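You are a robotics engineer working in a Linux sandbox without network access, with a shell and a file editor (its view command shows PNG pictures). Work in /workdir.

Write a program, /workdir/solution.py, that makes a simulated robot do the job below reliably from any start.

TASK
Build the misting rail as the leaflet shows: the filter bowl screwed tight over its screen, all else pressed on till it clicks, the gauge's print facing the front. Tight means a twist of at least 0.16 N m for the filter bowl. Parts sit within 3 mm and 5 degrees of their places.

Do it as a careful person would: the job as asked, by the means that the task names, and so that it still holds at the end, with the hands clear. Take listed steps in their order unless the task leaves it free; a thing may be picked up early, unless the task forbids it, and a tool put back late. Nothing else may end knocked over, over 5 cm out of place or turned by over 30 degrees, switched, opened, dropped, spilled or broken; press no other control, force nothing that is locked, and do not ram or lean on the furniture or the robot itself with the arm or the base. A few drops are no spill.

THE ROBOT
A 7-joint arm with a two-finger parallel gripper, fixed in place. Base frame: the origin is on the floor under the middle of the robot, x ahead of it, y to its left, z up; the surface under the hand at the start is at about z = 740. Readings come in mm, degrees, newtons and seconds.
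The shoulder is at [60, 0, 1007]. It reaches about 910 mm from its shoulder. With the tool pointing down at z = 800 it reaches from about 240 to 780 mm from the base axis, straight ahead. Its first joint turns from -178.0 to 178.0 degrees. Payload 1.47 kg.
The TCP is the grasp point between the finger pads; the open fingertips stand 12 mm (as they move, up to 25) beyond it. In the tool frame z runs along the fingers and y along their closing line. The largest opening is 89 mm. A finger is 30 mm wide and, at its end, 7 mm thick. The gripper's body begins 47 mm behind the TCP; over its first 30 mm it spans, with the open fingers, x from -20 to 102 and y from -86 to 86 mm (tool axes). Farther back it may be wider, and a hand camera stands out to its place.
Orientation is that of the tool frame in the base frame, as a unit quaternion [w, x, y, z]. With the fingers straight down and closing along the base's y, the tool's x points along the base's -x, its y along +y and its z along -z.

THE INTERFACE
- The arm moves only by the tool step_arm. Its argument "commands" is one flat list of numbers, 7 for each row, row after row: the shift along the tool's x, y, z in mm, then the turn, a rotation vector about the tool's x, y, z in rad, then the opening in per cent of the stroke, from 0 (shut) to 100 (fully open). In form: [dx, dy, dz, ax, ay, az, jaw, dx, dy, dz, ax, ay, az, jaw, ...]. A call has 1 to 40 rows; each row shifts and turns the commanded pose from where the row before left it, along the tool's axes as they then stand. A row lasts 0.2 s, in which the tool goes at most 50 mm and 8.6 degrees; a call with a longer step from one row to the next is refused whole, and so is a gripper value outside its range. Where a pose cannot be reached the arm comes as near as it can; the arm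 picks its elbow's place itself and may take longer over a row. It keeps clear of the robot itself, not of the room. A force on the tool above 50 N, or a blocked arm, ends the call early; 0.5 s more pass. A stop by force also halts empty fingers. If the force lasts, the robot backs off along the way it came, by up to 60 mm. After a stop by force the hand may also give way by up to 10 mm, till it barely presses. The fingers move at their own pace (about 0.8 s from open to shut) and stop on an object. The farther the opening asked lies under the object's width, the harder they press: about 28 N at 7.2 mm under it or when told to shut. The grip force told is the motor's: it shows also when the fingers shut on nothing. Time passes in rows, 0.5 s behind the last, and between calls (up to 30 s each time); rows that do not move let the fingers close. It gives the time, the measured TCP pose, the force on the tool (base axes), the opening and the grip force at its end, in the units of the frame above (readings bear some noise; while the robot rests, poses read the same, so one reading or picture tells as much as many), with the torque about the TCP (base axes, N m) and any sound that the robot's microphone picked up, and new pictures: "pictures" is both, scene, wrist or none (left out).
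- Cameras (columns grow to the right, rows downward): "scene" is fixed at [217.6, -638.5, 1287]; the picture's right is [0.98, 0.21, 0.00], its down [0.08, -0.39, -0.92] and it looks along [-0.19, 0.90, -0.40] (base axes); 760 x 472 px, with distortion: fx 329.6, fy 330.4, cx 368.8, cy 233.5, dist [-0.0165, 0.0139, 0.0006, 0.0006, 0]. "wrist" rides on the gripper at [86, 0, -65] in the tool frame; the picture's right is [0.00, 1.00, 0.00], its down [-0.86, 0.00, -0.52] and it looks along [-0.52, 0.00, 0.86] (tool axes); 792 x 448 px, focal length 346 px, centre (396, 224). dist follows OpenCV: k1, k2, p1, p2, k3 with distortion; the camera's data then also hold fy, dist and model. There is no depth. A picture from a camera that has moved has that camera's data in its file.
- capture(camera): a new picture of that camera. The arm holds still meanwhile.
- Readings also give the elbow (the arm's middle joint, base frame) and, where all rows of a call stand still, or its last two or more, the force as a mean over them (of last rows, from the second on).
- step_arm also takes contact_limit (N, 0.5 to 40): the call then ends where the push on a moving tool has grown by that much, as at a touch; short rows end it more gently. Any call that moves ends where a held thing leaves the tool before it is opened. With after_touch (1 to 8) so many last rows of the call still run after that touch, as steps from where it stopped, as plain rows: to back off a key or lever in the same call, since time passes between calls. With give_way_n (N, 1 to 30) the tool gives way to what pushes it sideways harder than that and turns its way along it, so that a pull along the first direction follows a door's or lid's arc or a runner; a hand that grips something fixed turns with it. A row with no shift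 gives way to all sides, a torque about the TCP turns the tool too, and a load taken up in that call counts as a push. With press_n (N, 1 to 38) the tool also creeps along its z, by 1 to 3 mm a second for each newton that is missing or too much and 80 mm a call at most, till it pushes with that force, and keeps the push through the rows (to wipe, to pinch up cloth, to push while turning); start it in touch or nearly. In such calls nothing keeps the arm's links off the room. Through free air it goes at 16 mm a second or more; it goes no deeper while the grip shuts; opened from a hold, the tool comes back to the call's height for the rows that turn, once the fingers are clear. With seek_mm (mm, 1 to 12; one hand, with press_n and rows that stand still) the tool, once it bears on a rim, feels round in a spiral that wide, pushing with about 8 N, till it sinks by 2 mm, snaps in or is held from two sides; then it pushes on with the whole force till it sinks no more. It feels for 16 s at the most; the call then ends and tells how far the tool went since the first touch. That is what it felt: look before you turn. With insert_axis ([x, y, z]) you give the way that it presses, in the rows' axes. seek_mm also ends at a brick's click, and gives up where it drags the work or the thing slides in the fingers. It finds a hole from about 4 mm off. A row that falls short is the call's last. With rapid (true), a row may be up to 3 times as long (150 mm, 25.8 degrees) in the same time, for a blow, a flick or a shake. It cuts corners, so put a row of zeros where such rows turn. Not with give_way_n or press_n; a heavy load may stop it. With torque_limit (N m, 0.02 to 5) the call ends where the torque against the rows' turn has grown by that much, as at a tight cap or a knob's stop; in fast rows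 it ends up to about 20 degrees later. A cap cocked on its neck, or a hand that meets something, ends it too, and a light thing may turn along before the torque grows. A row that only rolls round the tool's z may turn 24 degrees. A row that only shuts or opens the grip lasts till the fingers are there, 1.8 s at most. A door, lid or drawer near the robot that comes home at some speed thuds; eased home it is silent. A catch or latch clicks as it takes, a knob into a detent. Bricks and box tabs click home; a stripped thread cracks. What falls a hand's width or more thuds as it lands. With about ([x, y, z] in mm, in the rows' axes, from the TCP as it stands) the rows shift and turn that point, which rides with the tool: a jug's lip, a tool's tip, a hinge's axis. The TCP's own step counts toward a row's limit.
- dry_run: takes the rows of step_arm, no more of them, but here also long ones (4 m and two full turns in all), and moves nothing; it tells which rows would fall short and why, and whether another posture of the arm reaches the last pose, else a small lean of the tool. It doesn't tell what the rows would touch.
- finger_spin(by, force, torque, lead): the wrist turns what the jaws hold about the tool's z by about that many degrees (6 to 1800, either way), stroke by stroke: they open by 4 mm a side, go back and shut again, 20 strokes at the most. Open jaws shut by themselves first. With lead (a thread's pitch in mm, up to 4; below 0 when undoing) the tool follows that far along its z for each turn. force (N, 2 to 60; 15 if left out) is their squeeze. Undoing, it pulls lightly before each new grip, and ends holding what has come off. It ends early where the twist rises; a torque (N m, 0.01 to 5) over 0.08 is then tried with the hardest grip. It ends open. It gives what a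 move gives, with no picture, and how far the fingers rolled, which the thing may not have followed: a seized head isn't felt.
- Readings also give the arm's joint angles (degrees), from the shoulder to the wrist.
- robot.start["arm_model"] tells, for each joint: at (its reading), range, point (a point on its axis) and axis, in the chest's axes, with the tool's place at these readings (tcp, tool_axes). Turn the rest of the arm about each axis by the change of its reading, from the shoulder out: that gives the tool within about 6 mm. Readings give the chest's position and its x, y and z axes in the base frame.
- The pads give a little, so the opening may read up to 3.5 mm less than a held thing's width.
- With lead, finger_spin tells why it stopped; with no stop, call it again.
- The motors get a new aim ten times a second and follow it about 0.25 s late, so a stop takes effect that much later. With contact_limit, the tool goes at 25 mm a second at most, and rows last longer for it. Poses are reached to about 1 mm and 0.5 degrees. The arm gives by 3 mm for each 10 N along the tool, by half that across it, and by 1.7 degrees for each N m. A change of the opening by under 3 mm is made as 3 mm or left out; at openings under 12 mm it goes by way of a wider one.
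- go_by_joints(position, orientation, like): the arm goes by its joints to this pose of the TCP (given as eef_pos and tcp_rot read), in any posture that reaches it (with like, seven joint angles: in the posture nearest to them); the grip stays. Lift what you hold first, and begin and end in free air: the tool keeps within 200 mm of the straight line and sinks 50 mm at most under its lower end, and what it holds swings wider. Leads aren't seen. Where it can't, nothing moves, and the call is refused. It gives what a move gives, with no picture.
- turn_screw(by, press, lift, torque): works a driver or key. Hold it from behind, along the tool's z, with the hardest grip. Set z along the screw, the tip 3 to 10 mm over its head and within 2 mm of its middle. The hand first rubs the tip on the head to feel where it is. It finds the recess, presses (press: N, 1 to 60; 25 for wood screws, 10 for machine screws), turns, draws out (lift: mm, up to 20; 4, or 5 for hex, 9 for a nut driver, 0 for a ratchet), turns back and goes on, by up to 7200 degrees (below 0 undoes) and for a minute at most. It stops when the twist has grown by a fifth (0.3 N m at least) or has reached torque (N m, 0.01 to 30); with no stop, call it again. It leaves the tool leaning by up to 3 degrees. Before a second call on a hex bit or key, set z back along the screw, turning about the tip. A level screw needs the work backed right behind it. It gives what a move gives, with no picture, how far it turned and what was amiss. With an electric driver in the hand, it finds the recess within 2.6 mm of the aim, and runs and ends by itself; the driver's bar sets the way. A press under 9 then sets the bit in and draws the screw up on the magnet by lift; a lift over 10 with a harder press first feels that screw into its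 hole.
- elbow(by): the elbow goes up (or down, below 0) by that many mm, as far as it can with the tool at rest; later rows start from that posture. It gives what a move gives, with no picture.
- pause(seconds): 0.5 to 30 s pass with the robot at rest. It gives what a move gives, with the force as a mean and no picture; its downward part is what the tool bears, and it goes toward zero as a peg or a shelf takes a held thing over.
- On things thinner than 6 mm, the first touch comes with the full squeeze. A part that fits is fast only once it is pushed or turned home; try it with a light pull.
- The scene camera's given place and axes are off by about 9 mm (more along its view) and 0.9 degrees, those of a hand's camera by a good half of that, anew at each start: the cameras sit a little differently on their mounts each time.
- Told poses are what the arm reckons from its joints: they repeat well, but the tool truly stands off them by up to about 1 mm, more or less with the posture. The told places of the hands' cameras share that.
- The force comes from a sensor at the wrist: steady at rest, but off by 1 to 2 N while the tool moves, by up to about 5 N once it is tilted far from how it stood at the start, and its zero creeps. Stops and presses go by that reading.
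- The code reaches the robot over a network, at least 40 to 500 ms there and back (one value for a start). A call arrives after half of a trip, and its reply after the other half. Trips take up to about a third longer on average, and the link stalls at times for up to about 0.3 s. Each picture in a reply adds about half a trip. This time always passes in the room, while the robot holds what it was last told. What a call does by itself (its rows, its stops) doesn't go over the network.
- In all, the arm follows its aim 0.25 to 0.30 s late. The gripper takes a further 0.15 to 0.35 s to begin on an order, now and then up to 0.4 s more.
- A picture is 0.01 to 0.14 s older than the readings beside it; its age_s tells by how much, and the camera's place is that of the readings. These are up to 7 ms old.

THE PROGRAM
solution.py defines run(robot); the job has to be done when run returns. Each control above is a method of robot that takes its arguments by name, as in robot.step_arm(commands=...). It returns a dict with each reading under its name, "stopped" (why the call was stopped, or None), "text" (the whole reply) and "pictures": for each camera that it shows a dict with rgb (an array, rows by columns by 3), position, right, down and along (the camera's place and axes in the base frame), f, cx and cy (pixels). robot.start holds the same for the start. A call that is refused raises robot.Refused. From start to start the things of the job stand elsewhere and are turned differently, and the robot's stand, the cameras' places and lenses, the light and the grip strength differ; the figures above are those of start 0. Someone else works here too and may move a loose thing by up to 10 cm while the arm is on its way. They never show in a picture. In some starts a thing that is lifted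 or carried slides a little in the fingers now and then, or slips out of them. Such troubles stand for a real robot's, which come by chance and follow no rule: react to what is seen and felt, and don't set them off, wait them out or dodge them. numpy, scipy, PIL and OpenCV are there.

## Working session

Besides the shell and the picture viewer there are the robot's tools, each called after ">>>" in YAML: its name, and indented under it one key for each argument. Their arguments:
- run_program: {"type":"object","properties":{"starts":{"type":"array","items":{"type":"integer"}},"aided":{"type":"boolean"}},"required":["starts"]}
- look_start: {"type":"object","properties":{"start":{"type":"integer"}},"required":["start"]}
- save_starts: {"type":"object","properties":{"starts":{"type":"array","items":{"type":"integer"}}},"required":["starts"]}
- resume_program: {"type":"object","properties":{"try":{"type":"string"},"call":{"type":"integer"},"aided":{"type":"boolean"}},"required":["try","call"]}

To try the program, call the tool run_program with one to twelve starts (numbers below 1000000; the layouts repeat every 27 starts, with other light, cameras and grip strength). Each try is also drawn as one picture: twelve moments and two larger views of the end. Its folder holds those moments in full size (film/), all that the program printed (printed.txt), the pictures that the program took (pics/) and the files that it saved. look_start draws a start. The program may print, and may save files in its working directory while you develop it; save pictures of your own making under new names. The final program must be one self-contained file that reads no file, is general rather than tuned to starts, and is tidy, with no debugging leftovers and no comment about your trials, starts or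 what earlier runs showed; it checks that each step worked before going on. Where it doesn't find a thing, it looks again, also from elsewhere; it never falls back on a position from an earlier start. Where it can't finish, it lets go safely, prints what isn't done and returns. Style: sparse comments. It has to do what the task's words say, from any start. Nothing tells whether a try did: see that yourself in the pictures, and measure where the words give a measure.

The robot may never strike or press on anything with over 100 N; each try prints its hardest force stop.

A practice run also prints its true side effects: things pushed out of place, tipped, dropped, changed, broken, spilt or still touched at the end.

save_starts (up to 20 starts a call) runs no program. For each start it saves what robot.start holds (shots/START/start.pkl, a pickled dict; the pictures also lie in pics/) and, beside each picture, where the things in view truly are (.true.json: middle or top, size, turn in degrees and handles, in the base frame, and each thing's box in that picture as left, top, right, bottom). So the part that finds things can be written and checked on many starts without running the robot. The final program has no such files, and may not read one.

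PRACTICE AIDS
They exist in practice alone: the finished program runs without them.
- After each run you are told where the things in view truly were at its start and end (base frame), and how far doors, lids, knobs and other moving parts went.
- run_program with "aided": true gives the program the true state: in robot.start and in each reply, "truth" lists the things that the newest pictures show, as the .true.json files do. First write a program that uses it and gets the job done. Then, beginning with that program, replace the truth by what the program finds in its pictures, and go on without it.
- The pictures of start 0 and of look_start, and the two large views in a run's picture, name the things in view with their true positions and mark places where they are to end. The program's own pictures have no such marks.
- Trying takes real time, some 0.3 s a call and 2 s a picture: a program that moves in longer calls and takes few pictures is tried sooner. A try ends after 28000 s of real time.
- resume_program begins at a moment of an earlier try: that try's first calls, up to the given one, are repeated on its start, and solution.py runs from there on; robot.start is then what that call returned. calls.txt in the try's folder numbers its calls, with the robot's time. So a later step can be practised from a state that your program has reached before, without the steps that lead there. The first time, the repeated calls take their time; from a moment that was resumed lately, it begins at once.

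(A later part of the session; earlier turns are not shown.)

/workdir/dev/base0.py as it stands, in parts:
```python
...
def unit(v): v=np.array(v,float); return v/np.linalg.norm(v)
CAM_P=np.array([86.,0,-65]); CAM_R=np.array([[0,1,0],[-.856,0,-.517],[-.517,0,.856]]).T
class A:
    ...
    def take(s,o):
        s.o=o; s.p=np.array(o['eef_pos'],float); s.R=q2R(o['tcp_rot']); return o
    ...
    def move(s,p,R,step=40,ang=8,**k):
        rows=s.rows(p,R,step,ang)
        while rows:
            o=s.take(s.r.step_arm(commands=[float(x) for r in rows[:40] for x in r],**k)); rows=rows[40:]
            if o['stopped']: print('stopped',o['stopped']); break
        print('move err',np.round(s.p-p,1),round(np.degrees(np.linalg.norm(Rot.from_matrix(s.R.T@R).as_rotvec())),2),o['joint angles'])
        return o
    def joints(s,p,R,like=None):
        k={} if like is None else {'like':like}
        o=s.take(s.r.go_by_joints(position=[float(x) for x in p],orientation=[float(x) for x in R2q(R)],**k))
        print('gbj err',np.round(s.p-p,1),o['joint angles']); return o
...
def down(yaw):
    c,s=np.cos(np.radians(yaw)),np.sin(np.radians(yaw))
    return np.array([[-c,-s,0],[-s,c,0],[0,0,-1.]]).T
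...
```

```bash
cd /workdir; python3 - <<'E'
import cv2
for n in ('008','011','013'):
    im=cv2.imread(f'runs/005_start2/pics/{n}_wrist.png')
    cv2.imwrite(f'pics/l{n}.png',cv2.resize(im,None,fx=2,fy=2,interpolation=cv2.INTER_CUBIC))
E
```

```text
(no output)
```

View /workdir/pics/l013.png

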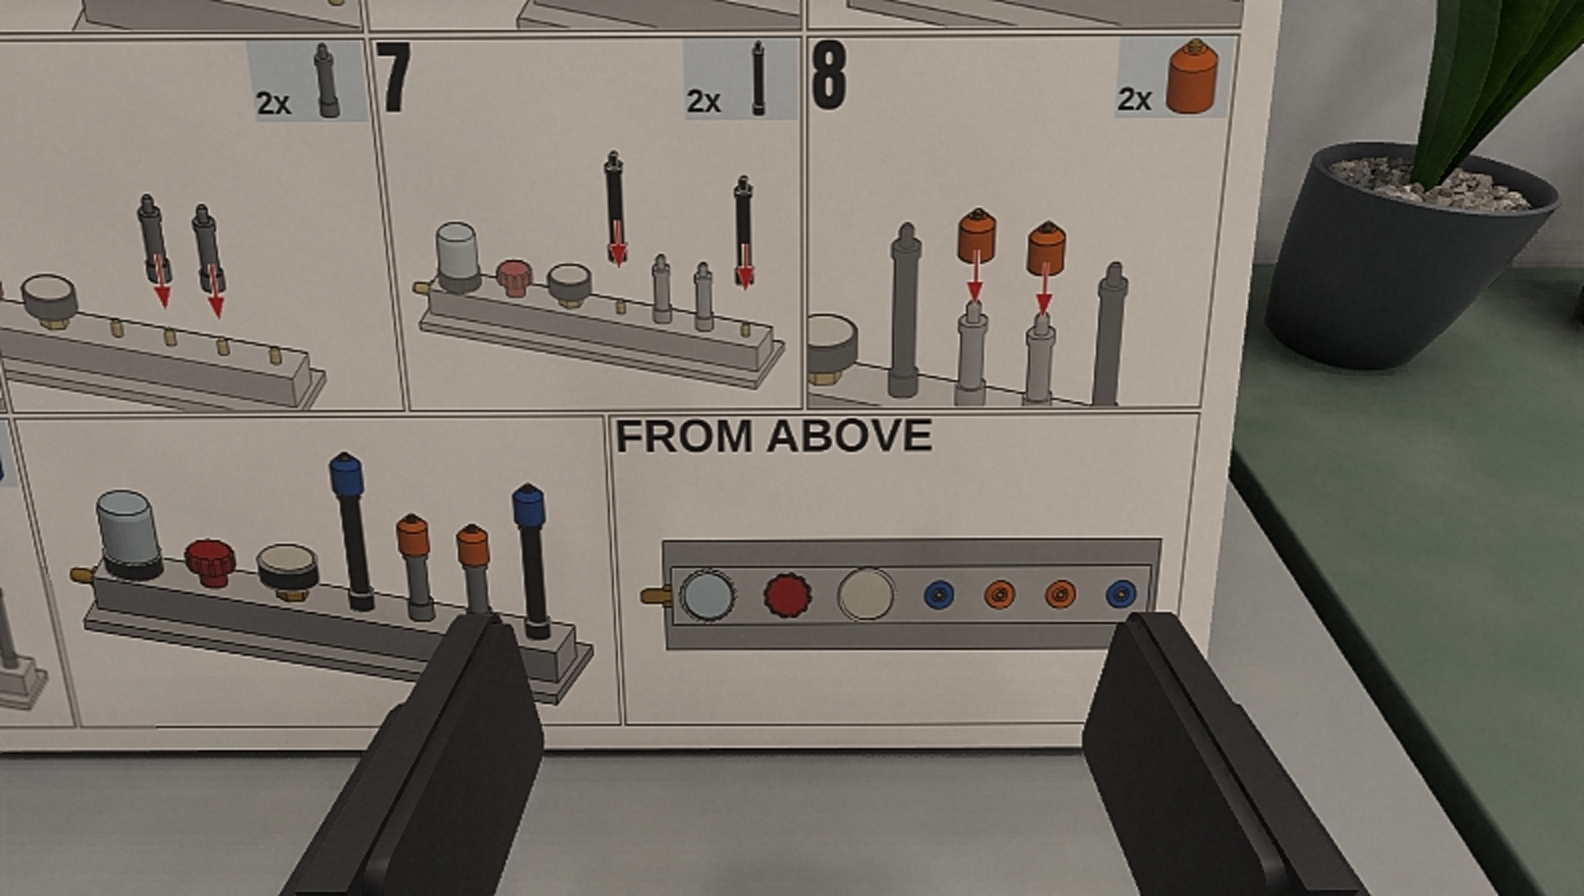

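```bash
cd /workdir; cat dev/base0.py > solution.py; cat >> solution.py <<'E'
def run(robot):
    a=A(robot)
    a.joints([300,420,1050],down(-110),like=[60,0,0,90,0,90,0])
    def view(t,yaw,dist,zmin=830):
        R=down(yaw); al=R@CAM_R[:,2]; al=unit(al+ (R@CAM_R[:,1])*0.0)
        p=np.array(t,float)-al*dist-R@CAM_P
        if p[2]<zmin: p=p-al*(zmin-p[2])/-al[2]
        a.move([a.p[0],a.p[1],930],a.R); a.move([p[0],p[1],930],R); a.move(p,R)
        robot.capture(camera='wrist')
    view([440,523,790],-81-45,130,820)
    view([301,501,780],-81-20,200,850)
    view([170,480,790],-81,130,820)
    view([68,569,759],-140,120,800)
    view([-10,590,755],-120,120,800)
    view([132,314,770],-140,110,800)
    view([525,478,750],-140,110,780)
    view([381,357,810],-115,170,890)
E
```

```text
(no output)
```

>>> run_program:
  starts: [2]

```text
start 2: the program ran to its end; ended at 45 s after 33 calls; force stops 0; side effects: none; picture: runs/006_start2/film.png
truly, at the start (base frame, mm): mist manifold middle [301.0, 501.0, 768.0], turned -171.0 degrees; filter screen middle [-11.0, 559.0, 757.0], turned -84.0 degrees; filter bowl middle [68.0, 569.0, 759.0], turned 10.0 degrees; valve wheel middle [-10.0, 621.0, 753.0], turned -34.0 degrees; pressure gauge middle [132.0, 314.0, 755.0], turned 46.0 degrees; long riser middle [321.0, 385.0, 808.0], turned -25.0 degrees; blue nozzle middle [525.0, 478.0, 750.0], turned -87.0 degrees; short riser middle [441.0, 329.0, 788.0], turned -25.0 degrees; orange nozzle middle [580.0, 399.0, 750.0], turned -64.0 degrees; short riser middle [401.0, 347.0, 788.0], turned -25.0 degrees; orange nozzle middle [587.0, 343.0, 750.0], turned -2.0 degrees; long riser middle [361.0, 366.0, 808.0], turned -25.0 degrees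; blue nozzle middle [521.0, 295.0, 750.0], turned -18.0 degrees; peg strip middle [381.0, 357.0, 753.0], turned -25.0 degrees; misting rail leaflet middle [378.0, 720.0, 873.0], turned 2.0 degrees
truly, at the end (base frame, mm): mist manifold middle [301.0, 501.0, 768.0], turned -171.0 degrees; filter screen middle [-11.0, 559.0, 757.0], turned -84.0 degrees; filter bowl middle [68.0, 569.0, 759.0], turned 10.0 degrees; valve wheel middle [-10.0, 621.0, 753.0], turned -34.0 degrees; pressure gauge middle [132.0, 314.0, 755.0], turned 46.0 degrees; long riser middle [321.0, 385.0, 808.0], turned -25.0 degrees; blue nozzle middle [525.0, 478.0, 750.0], turned -87.0 degrees; short riser middle [441.0, 329.0, 788.0], turned -25.0 degrees; orange nozzle middle [580.0, 399.0, 750.0], turned -64.0 degrees; short riser middle [401.0, 347.0, 788.0], turned -25.0 degrees; orange nozzle middle [587.0, 343.0, 750.0], turned -2.0 degrees; long riser middle [361.0, 366.0, 808.0], turned -25.0 degrees; blue nozzle middle [521.0, 295.0, 750.0], turned -18.0 degrees; peg strip middle [381.0, 357.0, 753.0], turned -25.0 degrees; misting rail leaflet middle [378.0, 720.0, 873.0], turned 2.0 degrees
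gbj err [0.1 0.1 0. ] [54.0, 1.0, 6.2, 102.1, 0.0, 77.1, -9.8]
move err [0.  0.2 0.1] 0.11 [53.3, 5.1, 7.1, 117.1, -0.6, 58.1, -9.4]
move err [ 0.5 -0.2  0.7] 0.49 [55.1, 32.9, -1.5, 77.6, 0.5, 69.3, 0.0]
move err [-0.8  1.   0.7] 0.25 [54.5, 38.1, -0.6, 84.9, 0.6, 56.9, -0.3]
move err [-0.6 -0.8 -1.4] 0.11 [54.1, 32.9, 0.0, 78.0, 0.2, 69.1, -0.1]
move err [ 0.9 -0.6  1. ] 0.17 [58.4, 21.3, 7.3, 95.4, -2.9, 63.3, -12.5]
move err [-0.3  0.7  0.4] 0.33 [60.6, 24.2, 4.8, 98.4, -2.1, 57.5, -12.9]
move err [-0.1 -0.2 -1.2] 0.11 [60.3, 21.7, 5.3, 95.0, -1.9, 63.6, -13.0]
move err [ 0.3 -0.9  0.3] 0.37 [63.5, 3.1, 12.8, 119.7, -0.7, 57.1, -22.6]
move err [0.4 0.8 0.5] 0.33 [63.6, 12.1, 13.0, 125.6, -4.4, 42.8, -19.2]
move err [-0.5 -0.5 -0.2] 0.23 [62.2, 3.3, 14.4, 119.5, -1.3, 57.2, -21.5]
move err [-0.5 -0.1  0.2] 0.48 [79.6, 18.6, 12.9, 99.7, -4.2, 62.6, 53.5]
move err [1.  0.5 1.1] 0.13 [80.1, 29.0, 11.8, 107.4, -8.1, 44.5, 56.2]
move err [-0.1 -0.9 -1.4] 0.0 [78.3, 18.4, 14.2, 100.3, -5.0, 61.9, 54.1]
move err [0.1 0.8 0.8] 0.43 [82.2, 23.8, 19.0, 92.9, -8.3, 64.8, 43.6]
move err [-1.   0.3 -0.7] 0.11 [84.8, 33.3, 15.1, 101.2, -11.2, 46.8, 45.2]
move err [ 0.6 -0.4  0.8] 0.19 [83.0, 23.2, 17.9, 93.7, -7.7, 64.0, 42.9]
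move err [ 0.1  0.1 -0.1] 0.27 [72.8, -32.2, 7.1, 152.3, 4.3, 59.8, 36.4]
move err [-0.6  0.8 -0.4] 0.32 [70.9, -12.9, 10.7, 162.6, 4.5, 30.4, 37.6]
move err [ 0.3 -1.3  0.6] 0.36 [72.4, -32.5, 7.5, 152.4, 4.6, 59.8, 36.7]
move err [-0.2  1.8 -0.2] 0.12 [52.0, 36.2, -8.7, 72.7, 5.4, 71.6, 3.3]
move err [-0.1 -0.8 -1.3] 0.17 [52.5, 45.6, -8.6, 82.8, 7.8, 52.3, 1.7]
move err [ 0.2 -0.7 -0.4] 0.11 [51.9, 35.7, -8.7, 73.6, 5.4, 71.2, 3.1]
move err [-0.2  0.3  0.1] 0.11 [52.8, 4.4, -4.9, 118.0, 0.6, 57.5, -17.4]
move err [ 0.5 -0.1  0.1] 0.34 [52.5, 7.6, -4.5, 121.1, 0.3, 51.5, -17.1]
```

```bash
cd /workdir; cat > dev/mont.py <<'E'
import sys,cv2,numpy as np,glob
# usage: mont.py out cols scale crop(x0,y0,x1,y1|-) files...
out,cols,sc,crop=sys.argv[1],int(sys.argv[2]),float(sys.argv[3]),sys.argv[4]
ims=[]
for f in sys.argv[5:]:
    im=cv2.imread(f)
    if crop!='-':
        x0,y0,x1,y1=map(int,crop.split(',')); im=im[y0:y1,x0:x1]
    im=cv2.resize(im,None,fx=sc,fy=sc,interpolation=cv2.INTER_CUBIC if sc>1 else cv2.INTER_AREA)
    cv2.putText(im,'/'.join(f.split('/')[-3:]).replace('/pics','').replace('.png',''),(3,14),0,.45,(0,255,255),1)
    ims.append(im)
h=max(i.shape[0] for i in ims);w=max(i.shape[1] for i in ims)
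M=np.zeros((h*((len(ims)+cols-1)//cols),w*cols,3),np.uint8)
for k,i in enumerate(ims): M[k//cols*h:k//cols*h+i.shape[0],k%cols*w:k%cols*w+i.shape[1]]=i
cv2.imwrite(out,M)
E
python3 dev/mont.py pics/m.png 2 1 - $(ls runs/006_start2/pics/*_wrist.png | tail -8 | head -4); python3 dev/mont.py pics/m2.png 2 1.8 196,74,596,374 $(ls runs/006_start2/pics/*_wrist.png | tail -4)
```

```text
(no output)
```

View /workdir/pics/m.png

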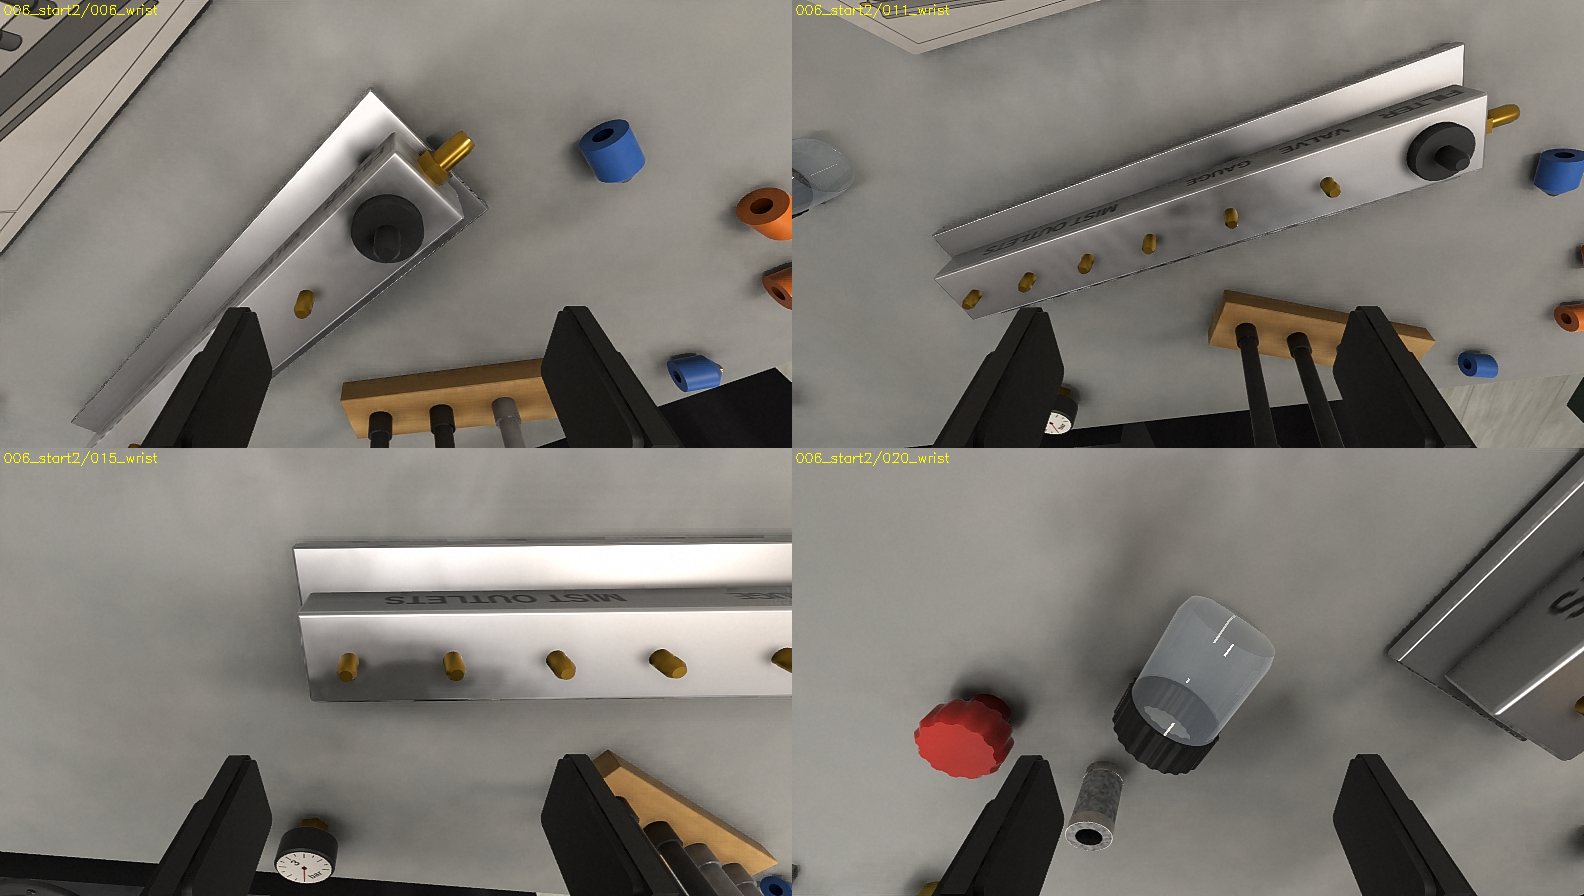

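View /workdir/pics/m2.png

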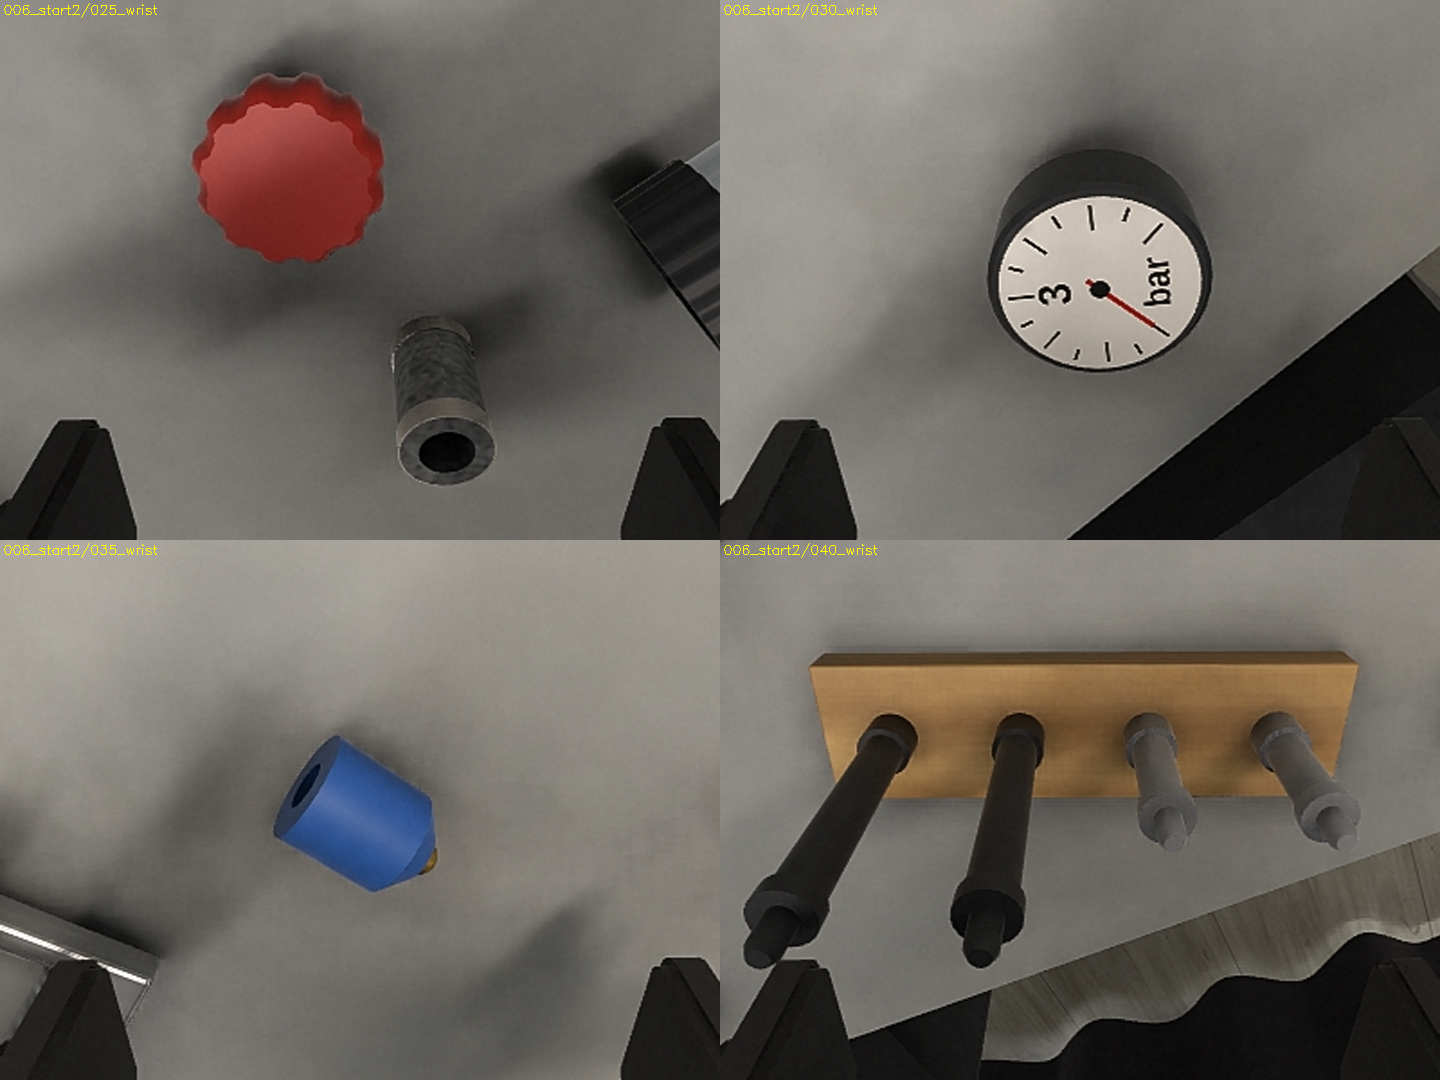

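```bash
cd /workdir; python3 dev/mont.py pics/m.png 4 0.5 - $(for i in $(seq 3 26); do echo shots/$i/pics/000_wrist.png; done); python3 dev/mont.py pics/m2.png 4 0.52 - $(for i in 2 3 4 5 6 7 8 9 10 11 12 13 14 15 17 19 20 22 23 26; do echo shots/$i/pics/000_scene.png; done)
```

```text
(no output)
```

View /workdir/pics/m.png

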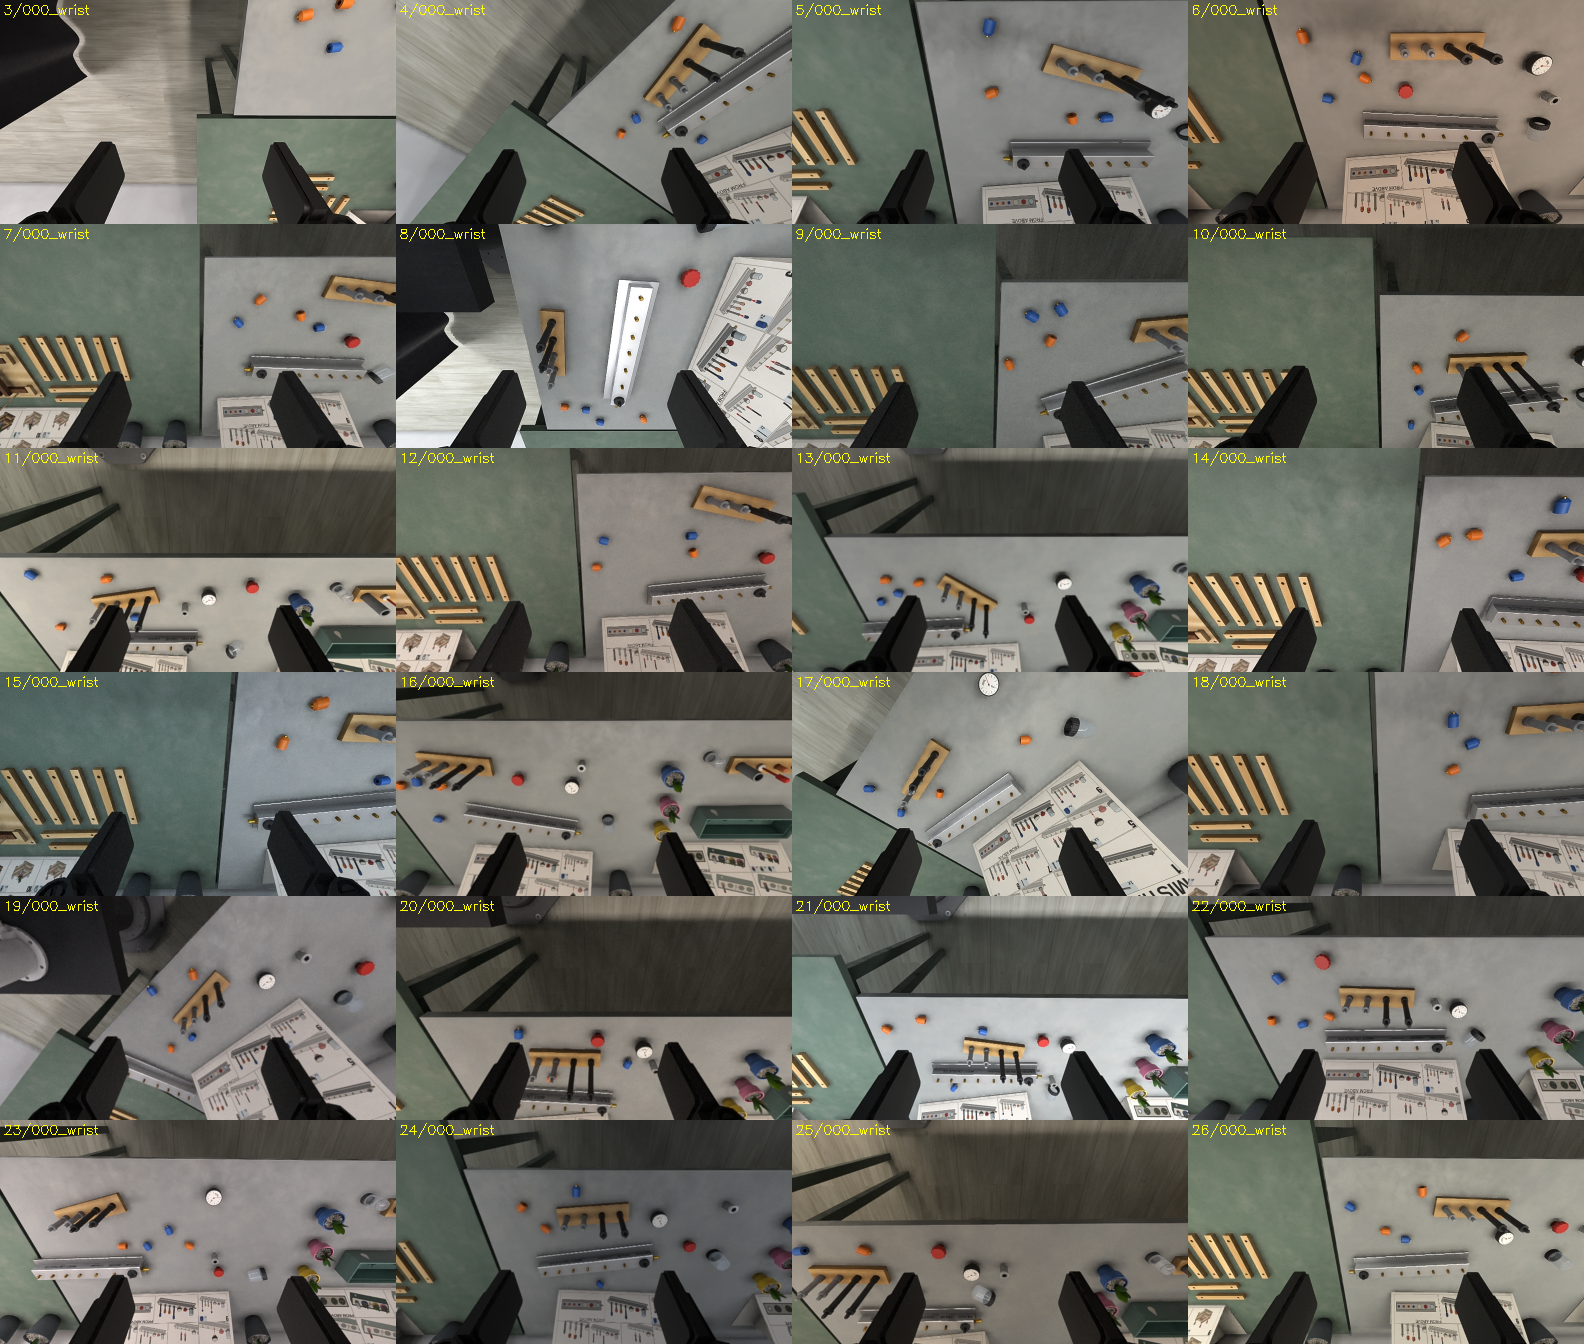

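View /workdir/pics/m2.png

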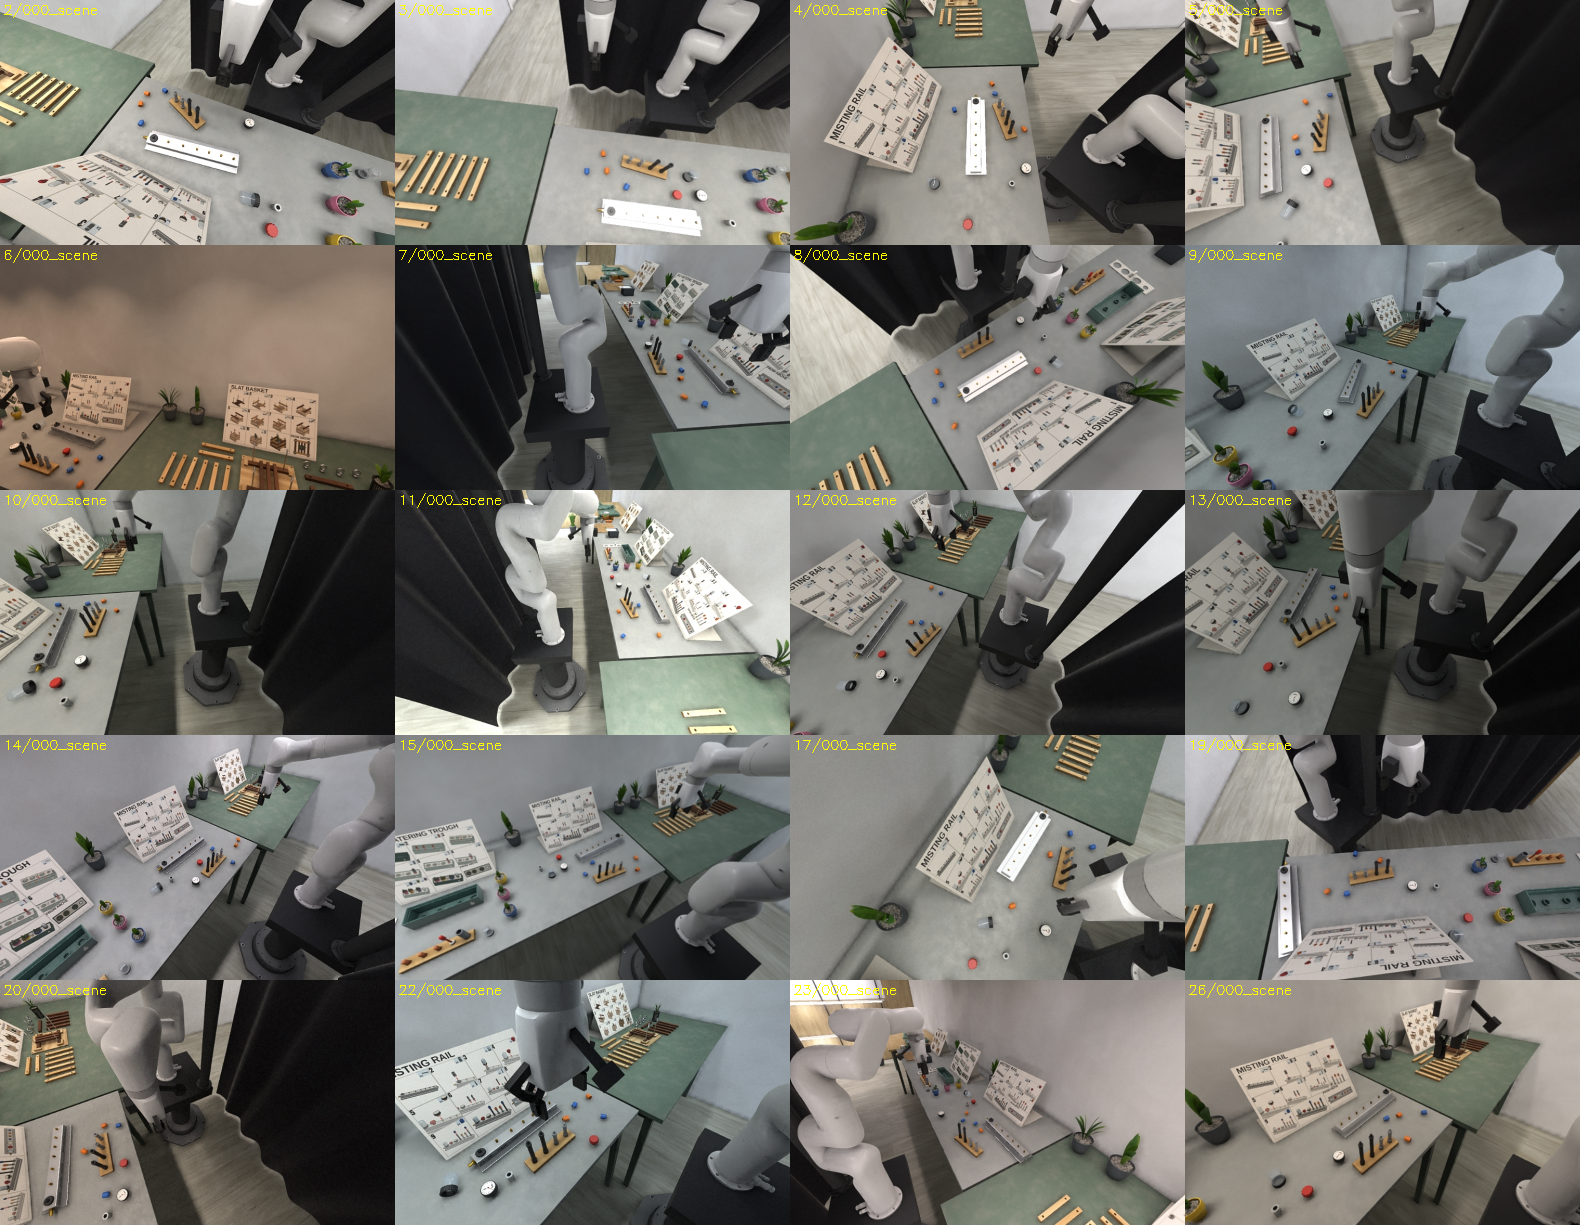

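```bash
cd /workdir; cat dev/base0.py > solution.py; cat >> solution.py <<'E'
def run(robot):
    a=A(robot)
    def show(o,t=''): print(t,o['text'].replace('\n',' | ')[:520])
    def still(n,jaw,**k):
        a.jaw=jaw
        return a.take(robot.step_arm(commands=[0,0,0,0,0,0,jaw]*n,**k))
    c=np.array([301,501,768.]); yaw=-171
    a.joints([301,501,950],down(yaw),like=[60,0,0,90,0,90,0])
    show(still(3,75),'open')
    a.move([301,501,782],down(yaw),step=20)
    show(still(3,75),'at')
    show(still(1,0),'shut')
    show(still(3,0),'shut')
    a.move([301,501,800],down(yaw),step=5)
    show(still(3,0),'lifted')
    a.move([301,470,800],down(yaw+35),step=5,ang=3)
    a.move([241,470,800],down(yaw+35),step=5,ang=3)
    o=a.move([241,470,778],down(yaw+35),step=3,contact_limit=10);show(o,'down')
    show(still(4,75),'open')
    a.move([241,470,950],down(yaw+35))
    for i in range(3): show(still(2,75),'rest')
    print(o.keys())
E
```

```text
(no output)
```

>>> run_program:
  starts: [2]

```text
start 2: the program ran to its end; ended at 35 s after 16 calls; force stops 0; side effects: none; picture: runs/007_start2/film.png
truly, at the start (base frame, mm): mist manifold middle [301.0, 501.0, 768.0], turned -171.0 degrees; filter screen middle [-11.0, 559.0, 757.0], turned -84.0 degrees; filter bowl middle [68.0, 569.0, 759.0], turned 10.0 degrees; valve wheel middle [-10.0, 621.0, 753.0], turned -34.0 degrees; pressure gauge middle [132.0, 314.0, 755.0], turned 46.0 degrees; long riser middle [321.0, 385.0, 808.0], turned -25.0 degrees; blue nozzle middle [525.0, 478.0, 750.0], turned -87.0 degrees; short riser middle [441.0, 329.0, 788.0], turned -25.0 degrees; orange nozzle middle [580.0, 399.0, 750.0], turned -64.0 degrees; short riser middle [401.0, 347.0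, 788.0], turned -25.0 degrees; orange nozzle middle [587.0, 343.0, 750.0], turned -2.0 degrees; long riser middle [361.0, 366.0, 808.0], turned -25.0 degrees; blue nozzle middle [521.0, 295.0, 750.0], turned -18.0 degrees; peg strip middle [381.0, 357.0, 753.0], turned -25.0 degrees; misting rail leaflet middle [378.0, 720.0, 873.0], turned 2.0 degrees
truly, at the end (base frame, mm): mist manifold middle [241.0, 470.0, 768.0], turned -136.0 degrees; filter screen middle [-11.0, 559.0, 757.0], turned -84.0 degrees; filter bowl middle [68.0, 569.0, 759.0], turned 10.0 degrees; valve wheel middle [-10.0, 621.0, 753.0], turned -34.0 degrees; pressure gauge middle [131.0, 313.0, 755.0], turned 49.0 degrees; long riser middle [321.0, 385.0, 808.0], turned -25.0 degrees; blue nozzle middle [525.0, 478.0, 750.0], turned -87.0 degrees; short riser middle [441.0, 329.0, 788.0], turned -25.0 degrees; orange nozzle middle [580.0, 399.0, 750.0], turned -64.0 degrees; short riser middle [401.0, 347.0, 788.0], turned -25.0 degrees; orange nozzle middle [587.0, 343.0, 750.0], turned -2.0 degrees; long riser middle [361.0, 366.0, 808.0], turned -25.0 degrees; blue nozzle middle [521.0, 295.0, 750.0], turned -18.0 degrees; peg strip middle [381.0, 357.0, 753.0], turned -25.0 degrees; misting rail leaflet middle [378.0, 720.0, 873.0], turned 2.0 degrees
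 elbow: [70.9, 166.0, 1254.0] | joints allow a turn about the tool's z of: [140.0, -240.0] | chest position: [0.0, 0.4, 1007.1] | chest axes: [[1.0, 0.0, -0.0002], [0.0, 1.0, -0.0003], [0.0002, 0.0003, 1.0]] | stopped in row 8: the force on the tool changed by as much as w
open clock: 29.7 | eef_pos: [239.8, 468.0, 782.0] | tcp_rot: [-0.006, 0.926, 0.378, 0.004] | ft_force: [0.5, -0.2, 0.2] | mean force: [0.06, 0.1, -1.61] | moment: [0.03, 0.08, 0.0] | gripper_width: 66.8 | grasp_force: 0.1 | joint angles: [93.9, 24.2, -25.3, 121.7, 17.2, 36.6, 12.4] | elbow: [70.9, 165.0, 1254.9] | joints allow a turn about the tool's z of: [150.0, -240.0] | chest position: [-0.1, 0.1, 1007.1] | chest axes: [[1.0, 0.0, 0.0], [0.0, 1.0, 0.0], [0.0, 0.0, 1.0]]
move err [1.1 1.5 1.1] 0.13 [95.3, 8.5, -27.9, 110.5, 4.6, 62.0, 21.6]
rest clock: 32.6 | eef_pos: [242.3, 471.7, 950.5] | tcp_rot: [0.0, 0.927, 0.374, -0.001] | ft_force: [0.1, -0.1, -0.1] | mean force: [0.04, -0.09, -0.14] | moment: [0.02, 0.01, 0.0] | gripper_width: 66.8 | grasp_force: 0.1 | joint angles: [95.3, 8.7, -27.9, 110.4, 4.7, 62.1, 21.5] | elbow: [75.9, 91.7, 1290.0] | joints allow a turn about the tool's z of: [160.0, -200.0] | chest position: [-0.1, 0.1, 1007.1] | chest axes: [[1.0, 0.0, 0.0], [0.0, 1.0, 0.0], [0.0, 0.0, 1.0]]
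rest clock: 33.7 | eef_pos: [242.3, 471.6, 950.6] | tcp_rot: [0.0, 0.927, 0.374, -0.001] | ft_force: [0.0, 0.0, -0.1] | mean force: [0.07, -0.09, -0.13] | moment: [0.01, 0.01, 0.0] | gripper_width: 66.8 | grasp_force: 0.1 | joint angles: [95.3, 8.6, -27.9, 110.4, 4.7, 62.1, 21.5] | elbow: [75.9, 91.7, 1290.0] | joints allow a turn about the tool's z of: [160.0, -200.0] | chest position: [-0.1, 0.1, 1007.1] | chest axes: [[1.0, 0.0, 0.0], [0.0, 1.0, 0.0], [0.0, 0.0, 1.0]]
rest clock: 34.8 | eef_pos: [242.3, 471.6, 950.6] | tcp_rot: [0.0, 0.927, 0.374, -0.001] | ft_force: [0.0, 0.0, -0.1] | mean force: [0.08, -0.1, -0.13] | moment: [0.0, 0.0, 0.0] | gripper_width: 66.8 | grasp_force: 0.1 | joint angles: [95.3, 8.6, -27.9, 110.4, 4.7, 62.1, 21.5] | elbow: [75.9, 91.7, 1290.0] | joints allow a turn about the tool's z of: [160.0, -200.0] | chest position: [-0.1, 0.1, 1007.1] | chest axes: [[1.0, 0.0, 0.0], [0.0, 1.0, 0.0], [0.0, 0.0, 1.0]]
dict_keys(['stopped', 'text', 'clock', 'eef_pos', 'tcp_rot', 'ft_force', 'moment', 'gripper_width', 'grasp_force', 'joint angles', 'elbow', "joints allow a turn about the tool's z of", 'chest position', 'chest axes', 'stopped in row 8', 'pictures'])
```

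```bash
cd /workdir; cat $(ls -d runs/* | tail -1)/printed.txt | cut -c1-330
```

```text
gbj err [ 0.3  0.1 -0.1] [97.4, 21.4, -38.9, 97.3, 14.5, 66.5, 45.7]
open clock: 6.0 | eef_pos: [301.4, 501.1, 950.0] | tcp_rot: [0.0, 0.997, 0.078, -0.001] | ft_force: [0.5, 0.2, 0.5] | mean force: [0.41, 0.24, 0.5] | moment: [-0.02, 0.08, -0.01] | gripper_width: 66.8 | grasp_force: 0.0 | joint angles: [97.3, 21.3, -38.8, 97.3, 14.5, 66.5, 45.7] | elbow: [73.9, 148.0, 1265.0] | joints allow a tu
move err [ 0.1 -0.1 -1. ] 0.2 [92.7, 35.4, -31.5, 106.6, 25.4, 45.2, 38.8]
at clock: 9.8 | eef_pos: [301.1, 501.0, 781.8] | tcp_rot: [0.0, 0.997, 0.077, -0.001] | ft_force: [0.4, 0.0, 0.4] | mean force: [0.49, 0.12, 0.38] | moment: [0.0, 0.05, 0.0] | gripper_width: 66.8 | grasp_force: 0.0 | joint angles: [92.7, 35.2, -31.6, 106.7, 25.3, 45.2, 38.8] | elbow: [78.0, 207.1, 1221.1] | joints allow a turn a
shut clock: 11.9 | eef_pos: [301.0, 501.8, 782.3] | tcp_rot: [-0.002, 0.997, 0.079, 0.0] | ft_force: [-1.2, 1.9, 0.7] | mean force: [0.0, 1.61, 0.33] | moment: [-0.16, -0.02, -0.16] | gripper_width: 42.0 | grasp_force: 23.6 | joint angles: [92.7, 35.1, -31.5, 106.8, 25.4, 44.9, 38.5] | elbow: [77.9, 206.1, 1220.9] | joints allow
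shut clock: 13.2 | eef_pos: [301.0, 501.8, 782.3] | tcp_rot: [-0.003, 0.997, 0.078, 0.0] | ft_force: [-0.1, 3.0, 0.3] | mean force: [-0.6, 2.69, 0.39] | moment: [0.31, 0.16, 0.17] | gripper_width: 42.0 | grasp_force: 23.9 | joint angles: [92.6, 35.1, -31.4, 106.8, 25.4, 44.8, 38.5] | elbow: [77.9, 206.1, 1220.9] | joints allow a
move err [ 1.  -0.5 -0.2] 0.93 [93.4, 33.5, -32.6, 105.9, 23.0, 48.0, 40.3]
lifted clock: 17.4 | eef_pos: [301.7, 500.6, 799.8] | tcp_rot: [0.007, 0.997, 0.078, 0.0] | ft_force: [0.4, -0.2, -23.8] | mean force: [0.4, -0.32, -23.85] | moment: [0.07, -0.08, 0.0] | gripper_width: 42.0 | grasp_force: 24.5 | joint angles: [93.4, 33.5, -32.6, 105.9, 23.0, 48.0, 40.3] | elbow: [76.8, 199.9, 1227.0] | joints al
move err [-0.1 -0.2 -0.1] 0.31 [89.4, 27.2, -28.3, 113.9, 18.1, 43.3, 6.7]
move err [-0.6 -0.2  0.5] 0.3 [95.1, 22.7, -27.0, 120.0, 15.7, 40.7, 13.7]
stopped stopped in row 8: the force on the tool changed by as much as was asked; the commanded pose now lies on the row's line, as far along as the tool got
move err [0.2 1.5 8.2] 0.43 [94.0, 24.5, -25.7, 120.2, 16.8, 38.5, 12.7]
down clock: 26.2 | eef_pos: [241.2, 471.5, 786.2] | tcp_rot: [-0.001, 0.926, 0.378, 0.0] | ft_force: [1.0, 0.0, -18.6] | moment: [0.15, 0.07, 0.13] | gripper_width: 42.0 | grasp_force: 23.6 | joint angles: [94.0, 24.5, -25.7, 120.2, 16.8, 38.5, 12.7] | elbow: [70.9, 166.0, 1254.0] | joints allow a turn about the tool's z of: [14
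open clock: 29.7 | eef_pos: [239.8, 468.0, 782.0] | tcp_rot: [-0.006, 0.926, 0.378, 0.004] | ft_force: [0.5, -0.2, 0.2] | mean force: [0.06, 0.1, -1.61] | moment: [0.03, 0.08, 0.0] | gripper_width: 66.8 | grasp_force: 0.1 | joint angles: [93.9, 24.2, -25.3, 121.7, 17.2, 36.6, 12.4] | elbow: [70.9, 165.0, 1254.9] | joints allow a
move err [1.1 1.5 1.1] 0.13 [95.3, 8.5, -27.9, 110.5, 4.6, 62.0, 21.6]
rest clock: 32.6 | eef_pos: [242.3, 471.7, 950.5] | tcp_rot: [0.0, 0.927, 0.374, -0.001] | ft_force: [0.1, -0.1, -0.1] | mean force: [0.04, -0.09, -0.14] | moment: [0.02, 0.01, 0.0] | gripper_width: 66.8 | grasp_force: 0.1 | joint angles: [95.3, 8.7, -27.9, 110.4, 4.7, 62.1, 21.5] | elbow: [75.9, 91.7, 1290.0] | joints allow a t
rest clock: 33.7 | eef_pos: [242.3, 471.6, 950.6] | tcp_rot: [0.0, 0.927, 0.374, -0.001] | ft_force: [0.0, 0.0, -0.1] | mean force: [0.07, -0.09, -0.13] | moment: [0.01, 0.01, 0.0] | gripper_width: 66.8 | grasp_force: 0.1 | joint angles: [95.3, 8.6, -27.9, 110.4, 4.7, 62.1, 21.5] | elbow: [75.9, 91.7, 1290.0] | joints allow a tu
rest clock: 34.8 | eef_pos: [242.3, 471.6, 950.6] | tcp_rot: [0.0, 0.927, 0.374, -0.001] | ft_force: [0.0, 0.0, -0.1] | mean force: [0.08, -0.1, -0.13] | moment: [0.0, 0.0, 0.0] | gripper_width: 66.8 | grasp_force: 0.1 | joint angles: [95.3, 8.6, -27.9, 110.4, 4.7, 62.1, 21.5] | elbow: [75.9, 91.7, 1290.0] | joints allow a turn 
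dict_keys(['stopped', 'text', 'clock', 'eef_pos', 'tcp_rot', 'ft_force', 'moment', 'gripper_width', 'grasp_force', 'joint angles', 'elbow', "joints allow a turn about the tool's z of", 'chest position', 'chest axes', 'stopped in row 8', 'pictures'])
```

```bash
cd /workdir; cat shots/22/pics/000_scene.json; echo; grep -A16 "== 22 " dev/tab.txt | cut -c1-100; cat dev/base0.py > solution.py; cat >> solution.py <<'E'
def run(robot):
    a=A(robot)
    sc=robot.start['pictures']['scene']
    L=[]
    def snap():
        o=a.take(robot.step_arm(commands=[0,0,0,0,0,0,a.jaw]*4,pictures='both'))
        L.append({k:v for k,v in o.items()})
    P=np.array([480,130,930.])
    az=np.degrees(np.arctan2(*(P-sc['position'])[1::-1]))
    a.joints(P,down(az-90),like=[20,0,0,100,0,80,0]); snap()
    a.move(P,down(az-180)); snap()
    a.jaw=24; snap()
    a.jaw=0; snap()
    a.jaw=100
    a.joints(P,down(az+90),like=[20,0,0,100,0,80,60]); snap()
    pickle.dump(L,open('L.pkl','wb'))
E
```

```text
{"position": [226.0, 492.7, 1282.4], "right": [-0.7713, -0.6364, 0.0], "down": [-0.4336, 0.5255, -0.732], "along": [0.4658, -0.5646, -0.6813], "f": 349.9, "cx": 368.8, "cy": 233.5, "fy": 350.8, "dist": [-0.0165, 0.0139, 0.0006, 0.0006, 0], "model": "radial", "age_s": 0.038}
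== 22 eef [417.9, 331.0, 1065.8] J [41.0, 1.6, 1.8, 98.8, -0.1, 79.6, -137.3] scene [ 226.   492.7 1
   blue nozzle          [484.  75. 750.] r=430 loc [ 255. -196.] yaw -151.0 tilt 90 [20.0, 20.0, 27.
   blue nozzle          [615. 105. 750.] r=564 loc [227. -65.] yaw 109.0 tilt 90 [20.0, 20.0, 27.0]
   filter bowl          [664. 567. 759.] r=828 loc [-234.   -8.] yaw -30.0 tilt 90 [38.0, 38.0, 54.0
   filter screen        [551. 447. 757.] r=663 loc [-116. -123.] yaw 15.0 tilt 0 [19.0, 19.0, 34.0]
   long riser           [538. 369. 808.] r=603 loc [ -38. -137.] yaw -92.0 tilt 0 [17.0, 17.0, 107.0
   long riser           [536. 326. 808.] r=576 loc [   5. -140.] yaw -92.0 tilt 0 [17.0, 17.0, 107.0
   mist manifold        [676. 333. 768.] r=700 loc [0. 0.] yaw -89.0 tilt 0 [356.0, 80.0, 57.0]
   orange nozzle        [608.  21. 750.] r=548 loc [311. -73.] yaw -13.0 tilt 90 [20.0, 20.0, 27.0]
   orange nozzle        [593. 179. 750.] r=562 loc [153. -86.] yaw 59.0 tilt 90 [20.0, 20.0, 27.0]
   peg strip            [535. 304. 753.] r=563 loc [  27. -141.] yaw -92.0 tilt 0 [180.0, 50.0, 26.0
   pressure gauge       [564. 504. 755.] r=712 loc [-173. -109.] yaw -23.0 tilt 0 [40.0, 40.0, 30.0]
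   short riser          [533. 238. 788.] r=529 loc [  92. -145.] yaw -92.0 tilt 0 [17.0, 17.0, 67.0]
   short riser          [535. 282. 788.] r=552 loc [  49. -142.] yaw -92.0 tilt 0 [17.0, 17.0, 67.0]
   valve wheel          [444. 190. 753.] r=428 loc [ 139. -234.] yaw 109.0 tilt 0 [33.0, 33.0, 26.0]
== 23 eef [368.1, 387.0, 1100.8] J [50.6, 3.7, 0.9, 90.6, -0.1, 85.7, -128.6] scene [ 225.1 -490.7 1
   blue nozzle          [582. 235. 750.] r=572 loc [-185.  -80.] yaw -155.0 tilt 90 [20.0, 20.0, 27.
```

>>> run_program:
  starts: [22]

```text
start 22: the program ran to its end; ended at 19 s after 8 calls; force stops 0; side effects: none; picture: runs/008_start22/film.png
truly, at the start (base frame, mm): mist manifold middle [676.0, 333.0, 768.0], turned -89.0 degrees; filter screen middle [551.0, 447.0, 757.0], turned 15.0 degrees; filter bowl middle [664.0, 567.0, 759.0], turned -30.0 degrees; valve wheel middle [444.0, 190.0, 753.0], turned 109.0 degrees; pressure gauge middle [564.0, 504.0, 755.0], turned -23.0 degrees; long riser middle [538.0, 369.0, 808.0], turned -92.0 degrees; blue nozzle middle [484.0, 75.0, 750.0], turned -151.0 degrees; short riser middle [533.0, 238.0, 788.0], turned -92.0 degrees; orange nozzle middle [608.0, 21.0, 750.0], turned -13.0 degrees; short riser middle [535.0, 282.0, 788.0], turned -92.0 degrees; orange nozzle middle [593.0, 179.0, 750.0], turned 59.0 degrees; long riser middle [536.0, 326.0, 808.0], turned -92.0 degrees; blue nozzle middle [615.0, 105.0, 750.0], turned 109.0 degrees; peg strip middle [535.0, 304.0, 753.0], turned -92.0 degrees
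truly, at the end (base frame, mm): mist manifold middle [676.0, 333.0, 768.0], turned -89.0 degrees; filter screen middle [551.0, 447.0, 757.0], turned 15.0 degrees; filter bowl middle [664.0, 567.0, 759.0], turned -30.0 degrees; valve wheel middle [444.0, 190.0, 753.0], turned 109.0 degrees; pressure gauge middle [564.0, 504.0, 755.0], turned -23.0 degrees; long riser middle [538.0, 369.0, 808.0], turned -92.0 degrees; blue nozzle middle [484.0, 75.0, 750.0], turned -151.0 degrees; short riser middle [533.0, 238.0, 788.0], turned -92.0 degrees; orange nozzle middle [608.0, 21.0, 750.0], turned -13.0 degrees; short riser middle [535.0, 282.0, 788.0], turned -92.0 degrees; orange nozzle middle [593.0, 179.0, 750.0], turned 59.0 degrees; long riser middle [536.0, 326.0, 808.0], turned -92.0 degrees; blue nozzle middle [615.0, 105.0, 750.0], turned 109.0 degrees; peg strip middle [535.0, 304.0, 753.0], turned -92.0 degrees; misting rail leaflet middle [857.0, 336.0, 873.0], turned -90.0 degrees
gbj err [ 0.2 -0.2  0.4] [25.6, -3.2, -8.3, 126.8, -0.5, 56.5, -17.6]
move err [ 0.2 -0.5  0.3] 0.12 [22.1, -3.3, -5.0, 127.0, -0.1, 56.3, 72.3]
gbj err [ 0.  -0.2  0.7] [-55.8, -10.1, 70.6, 126.6, 11.2, 57.4, 153.3]
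```

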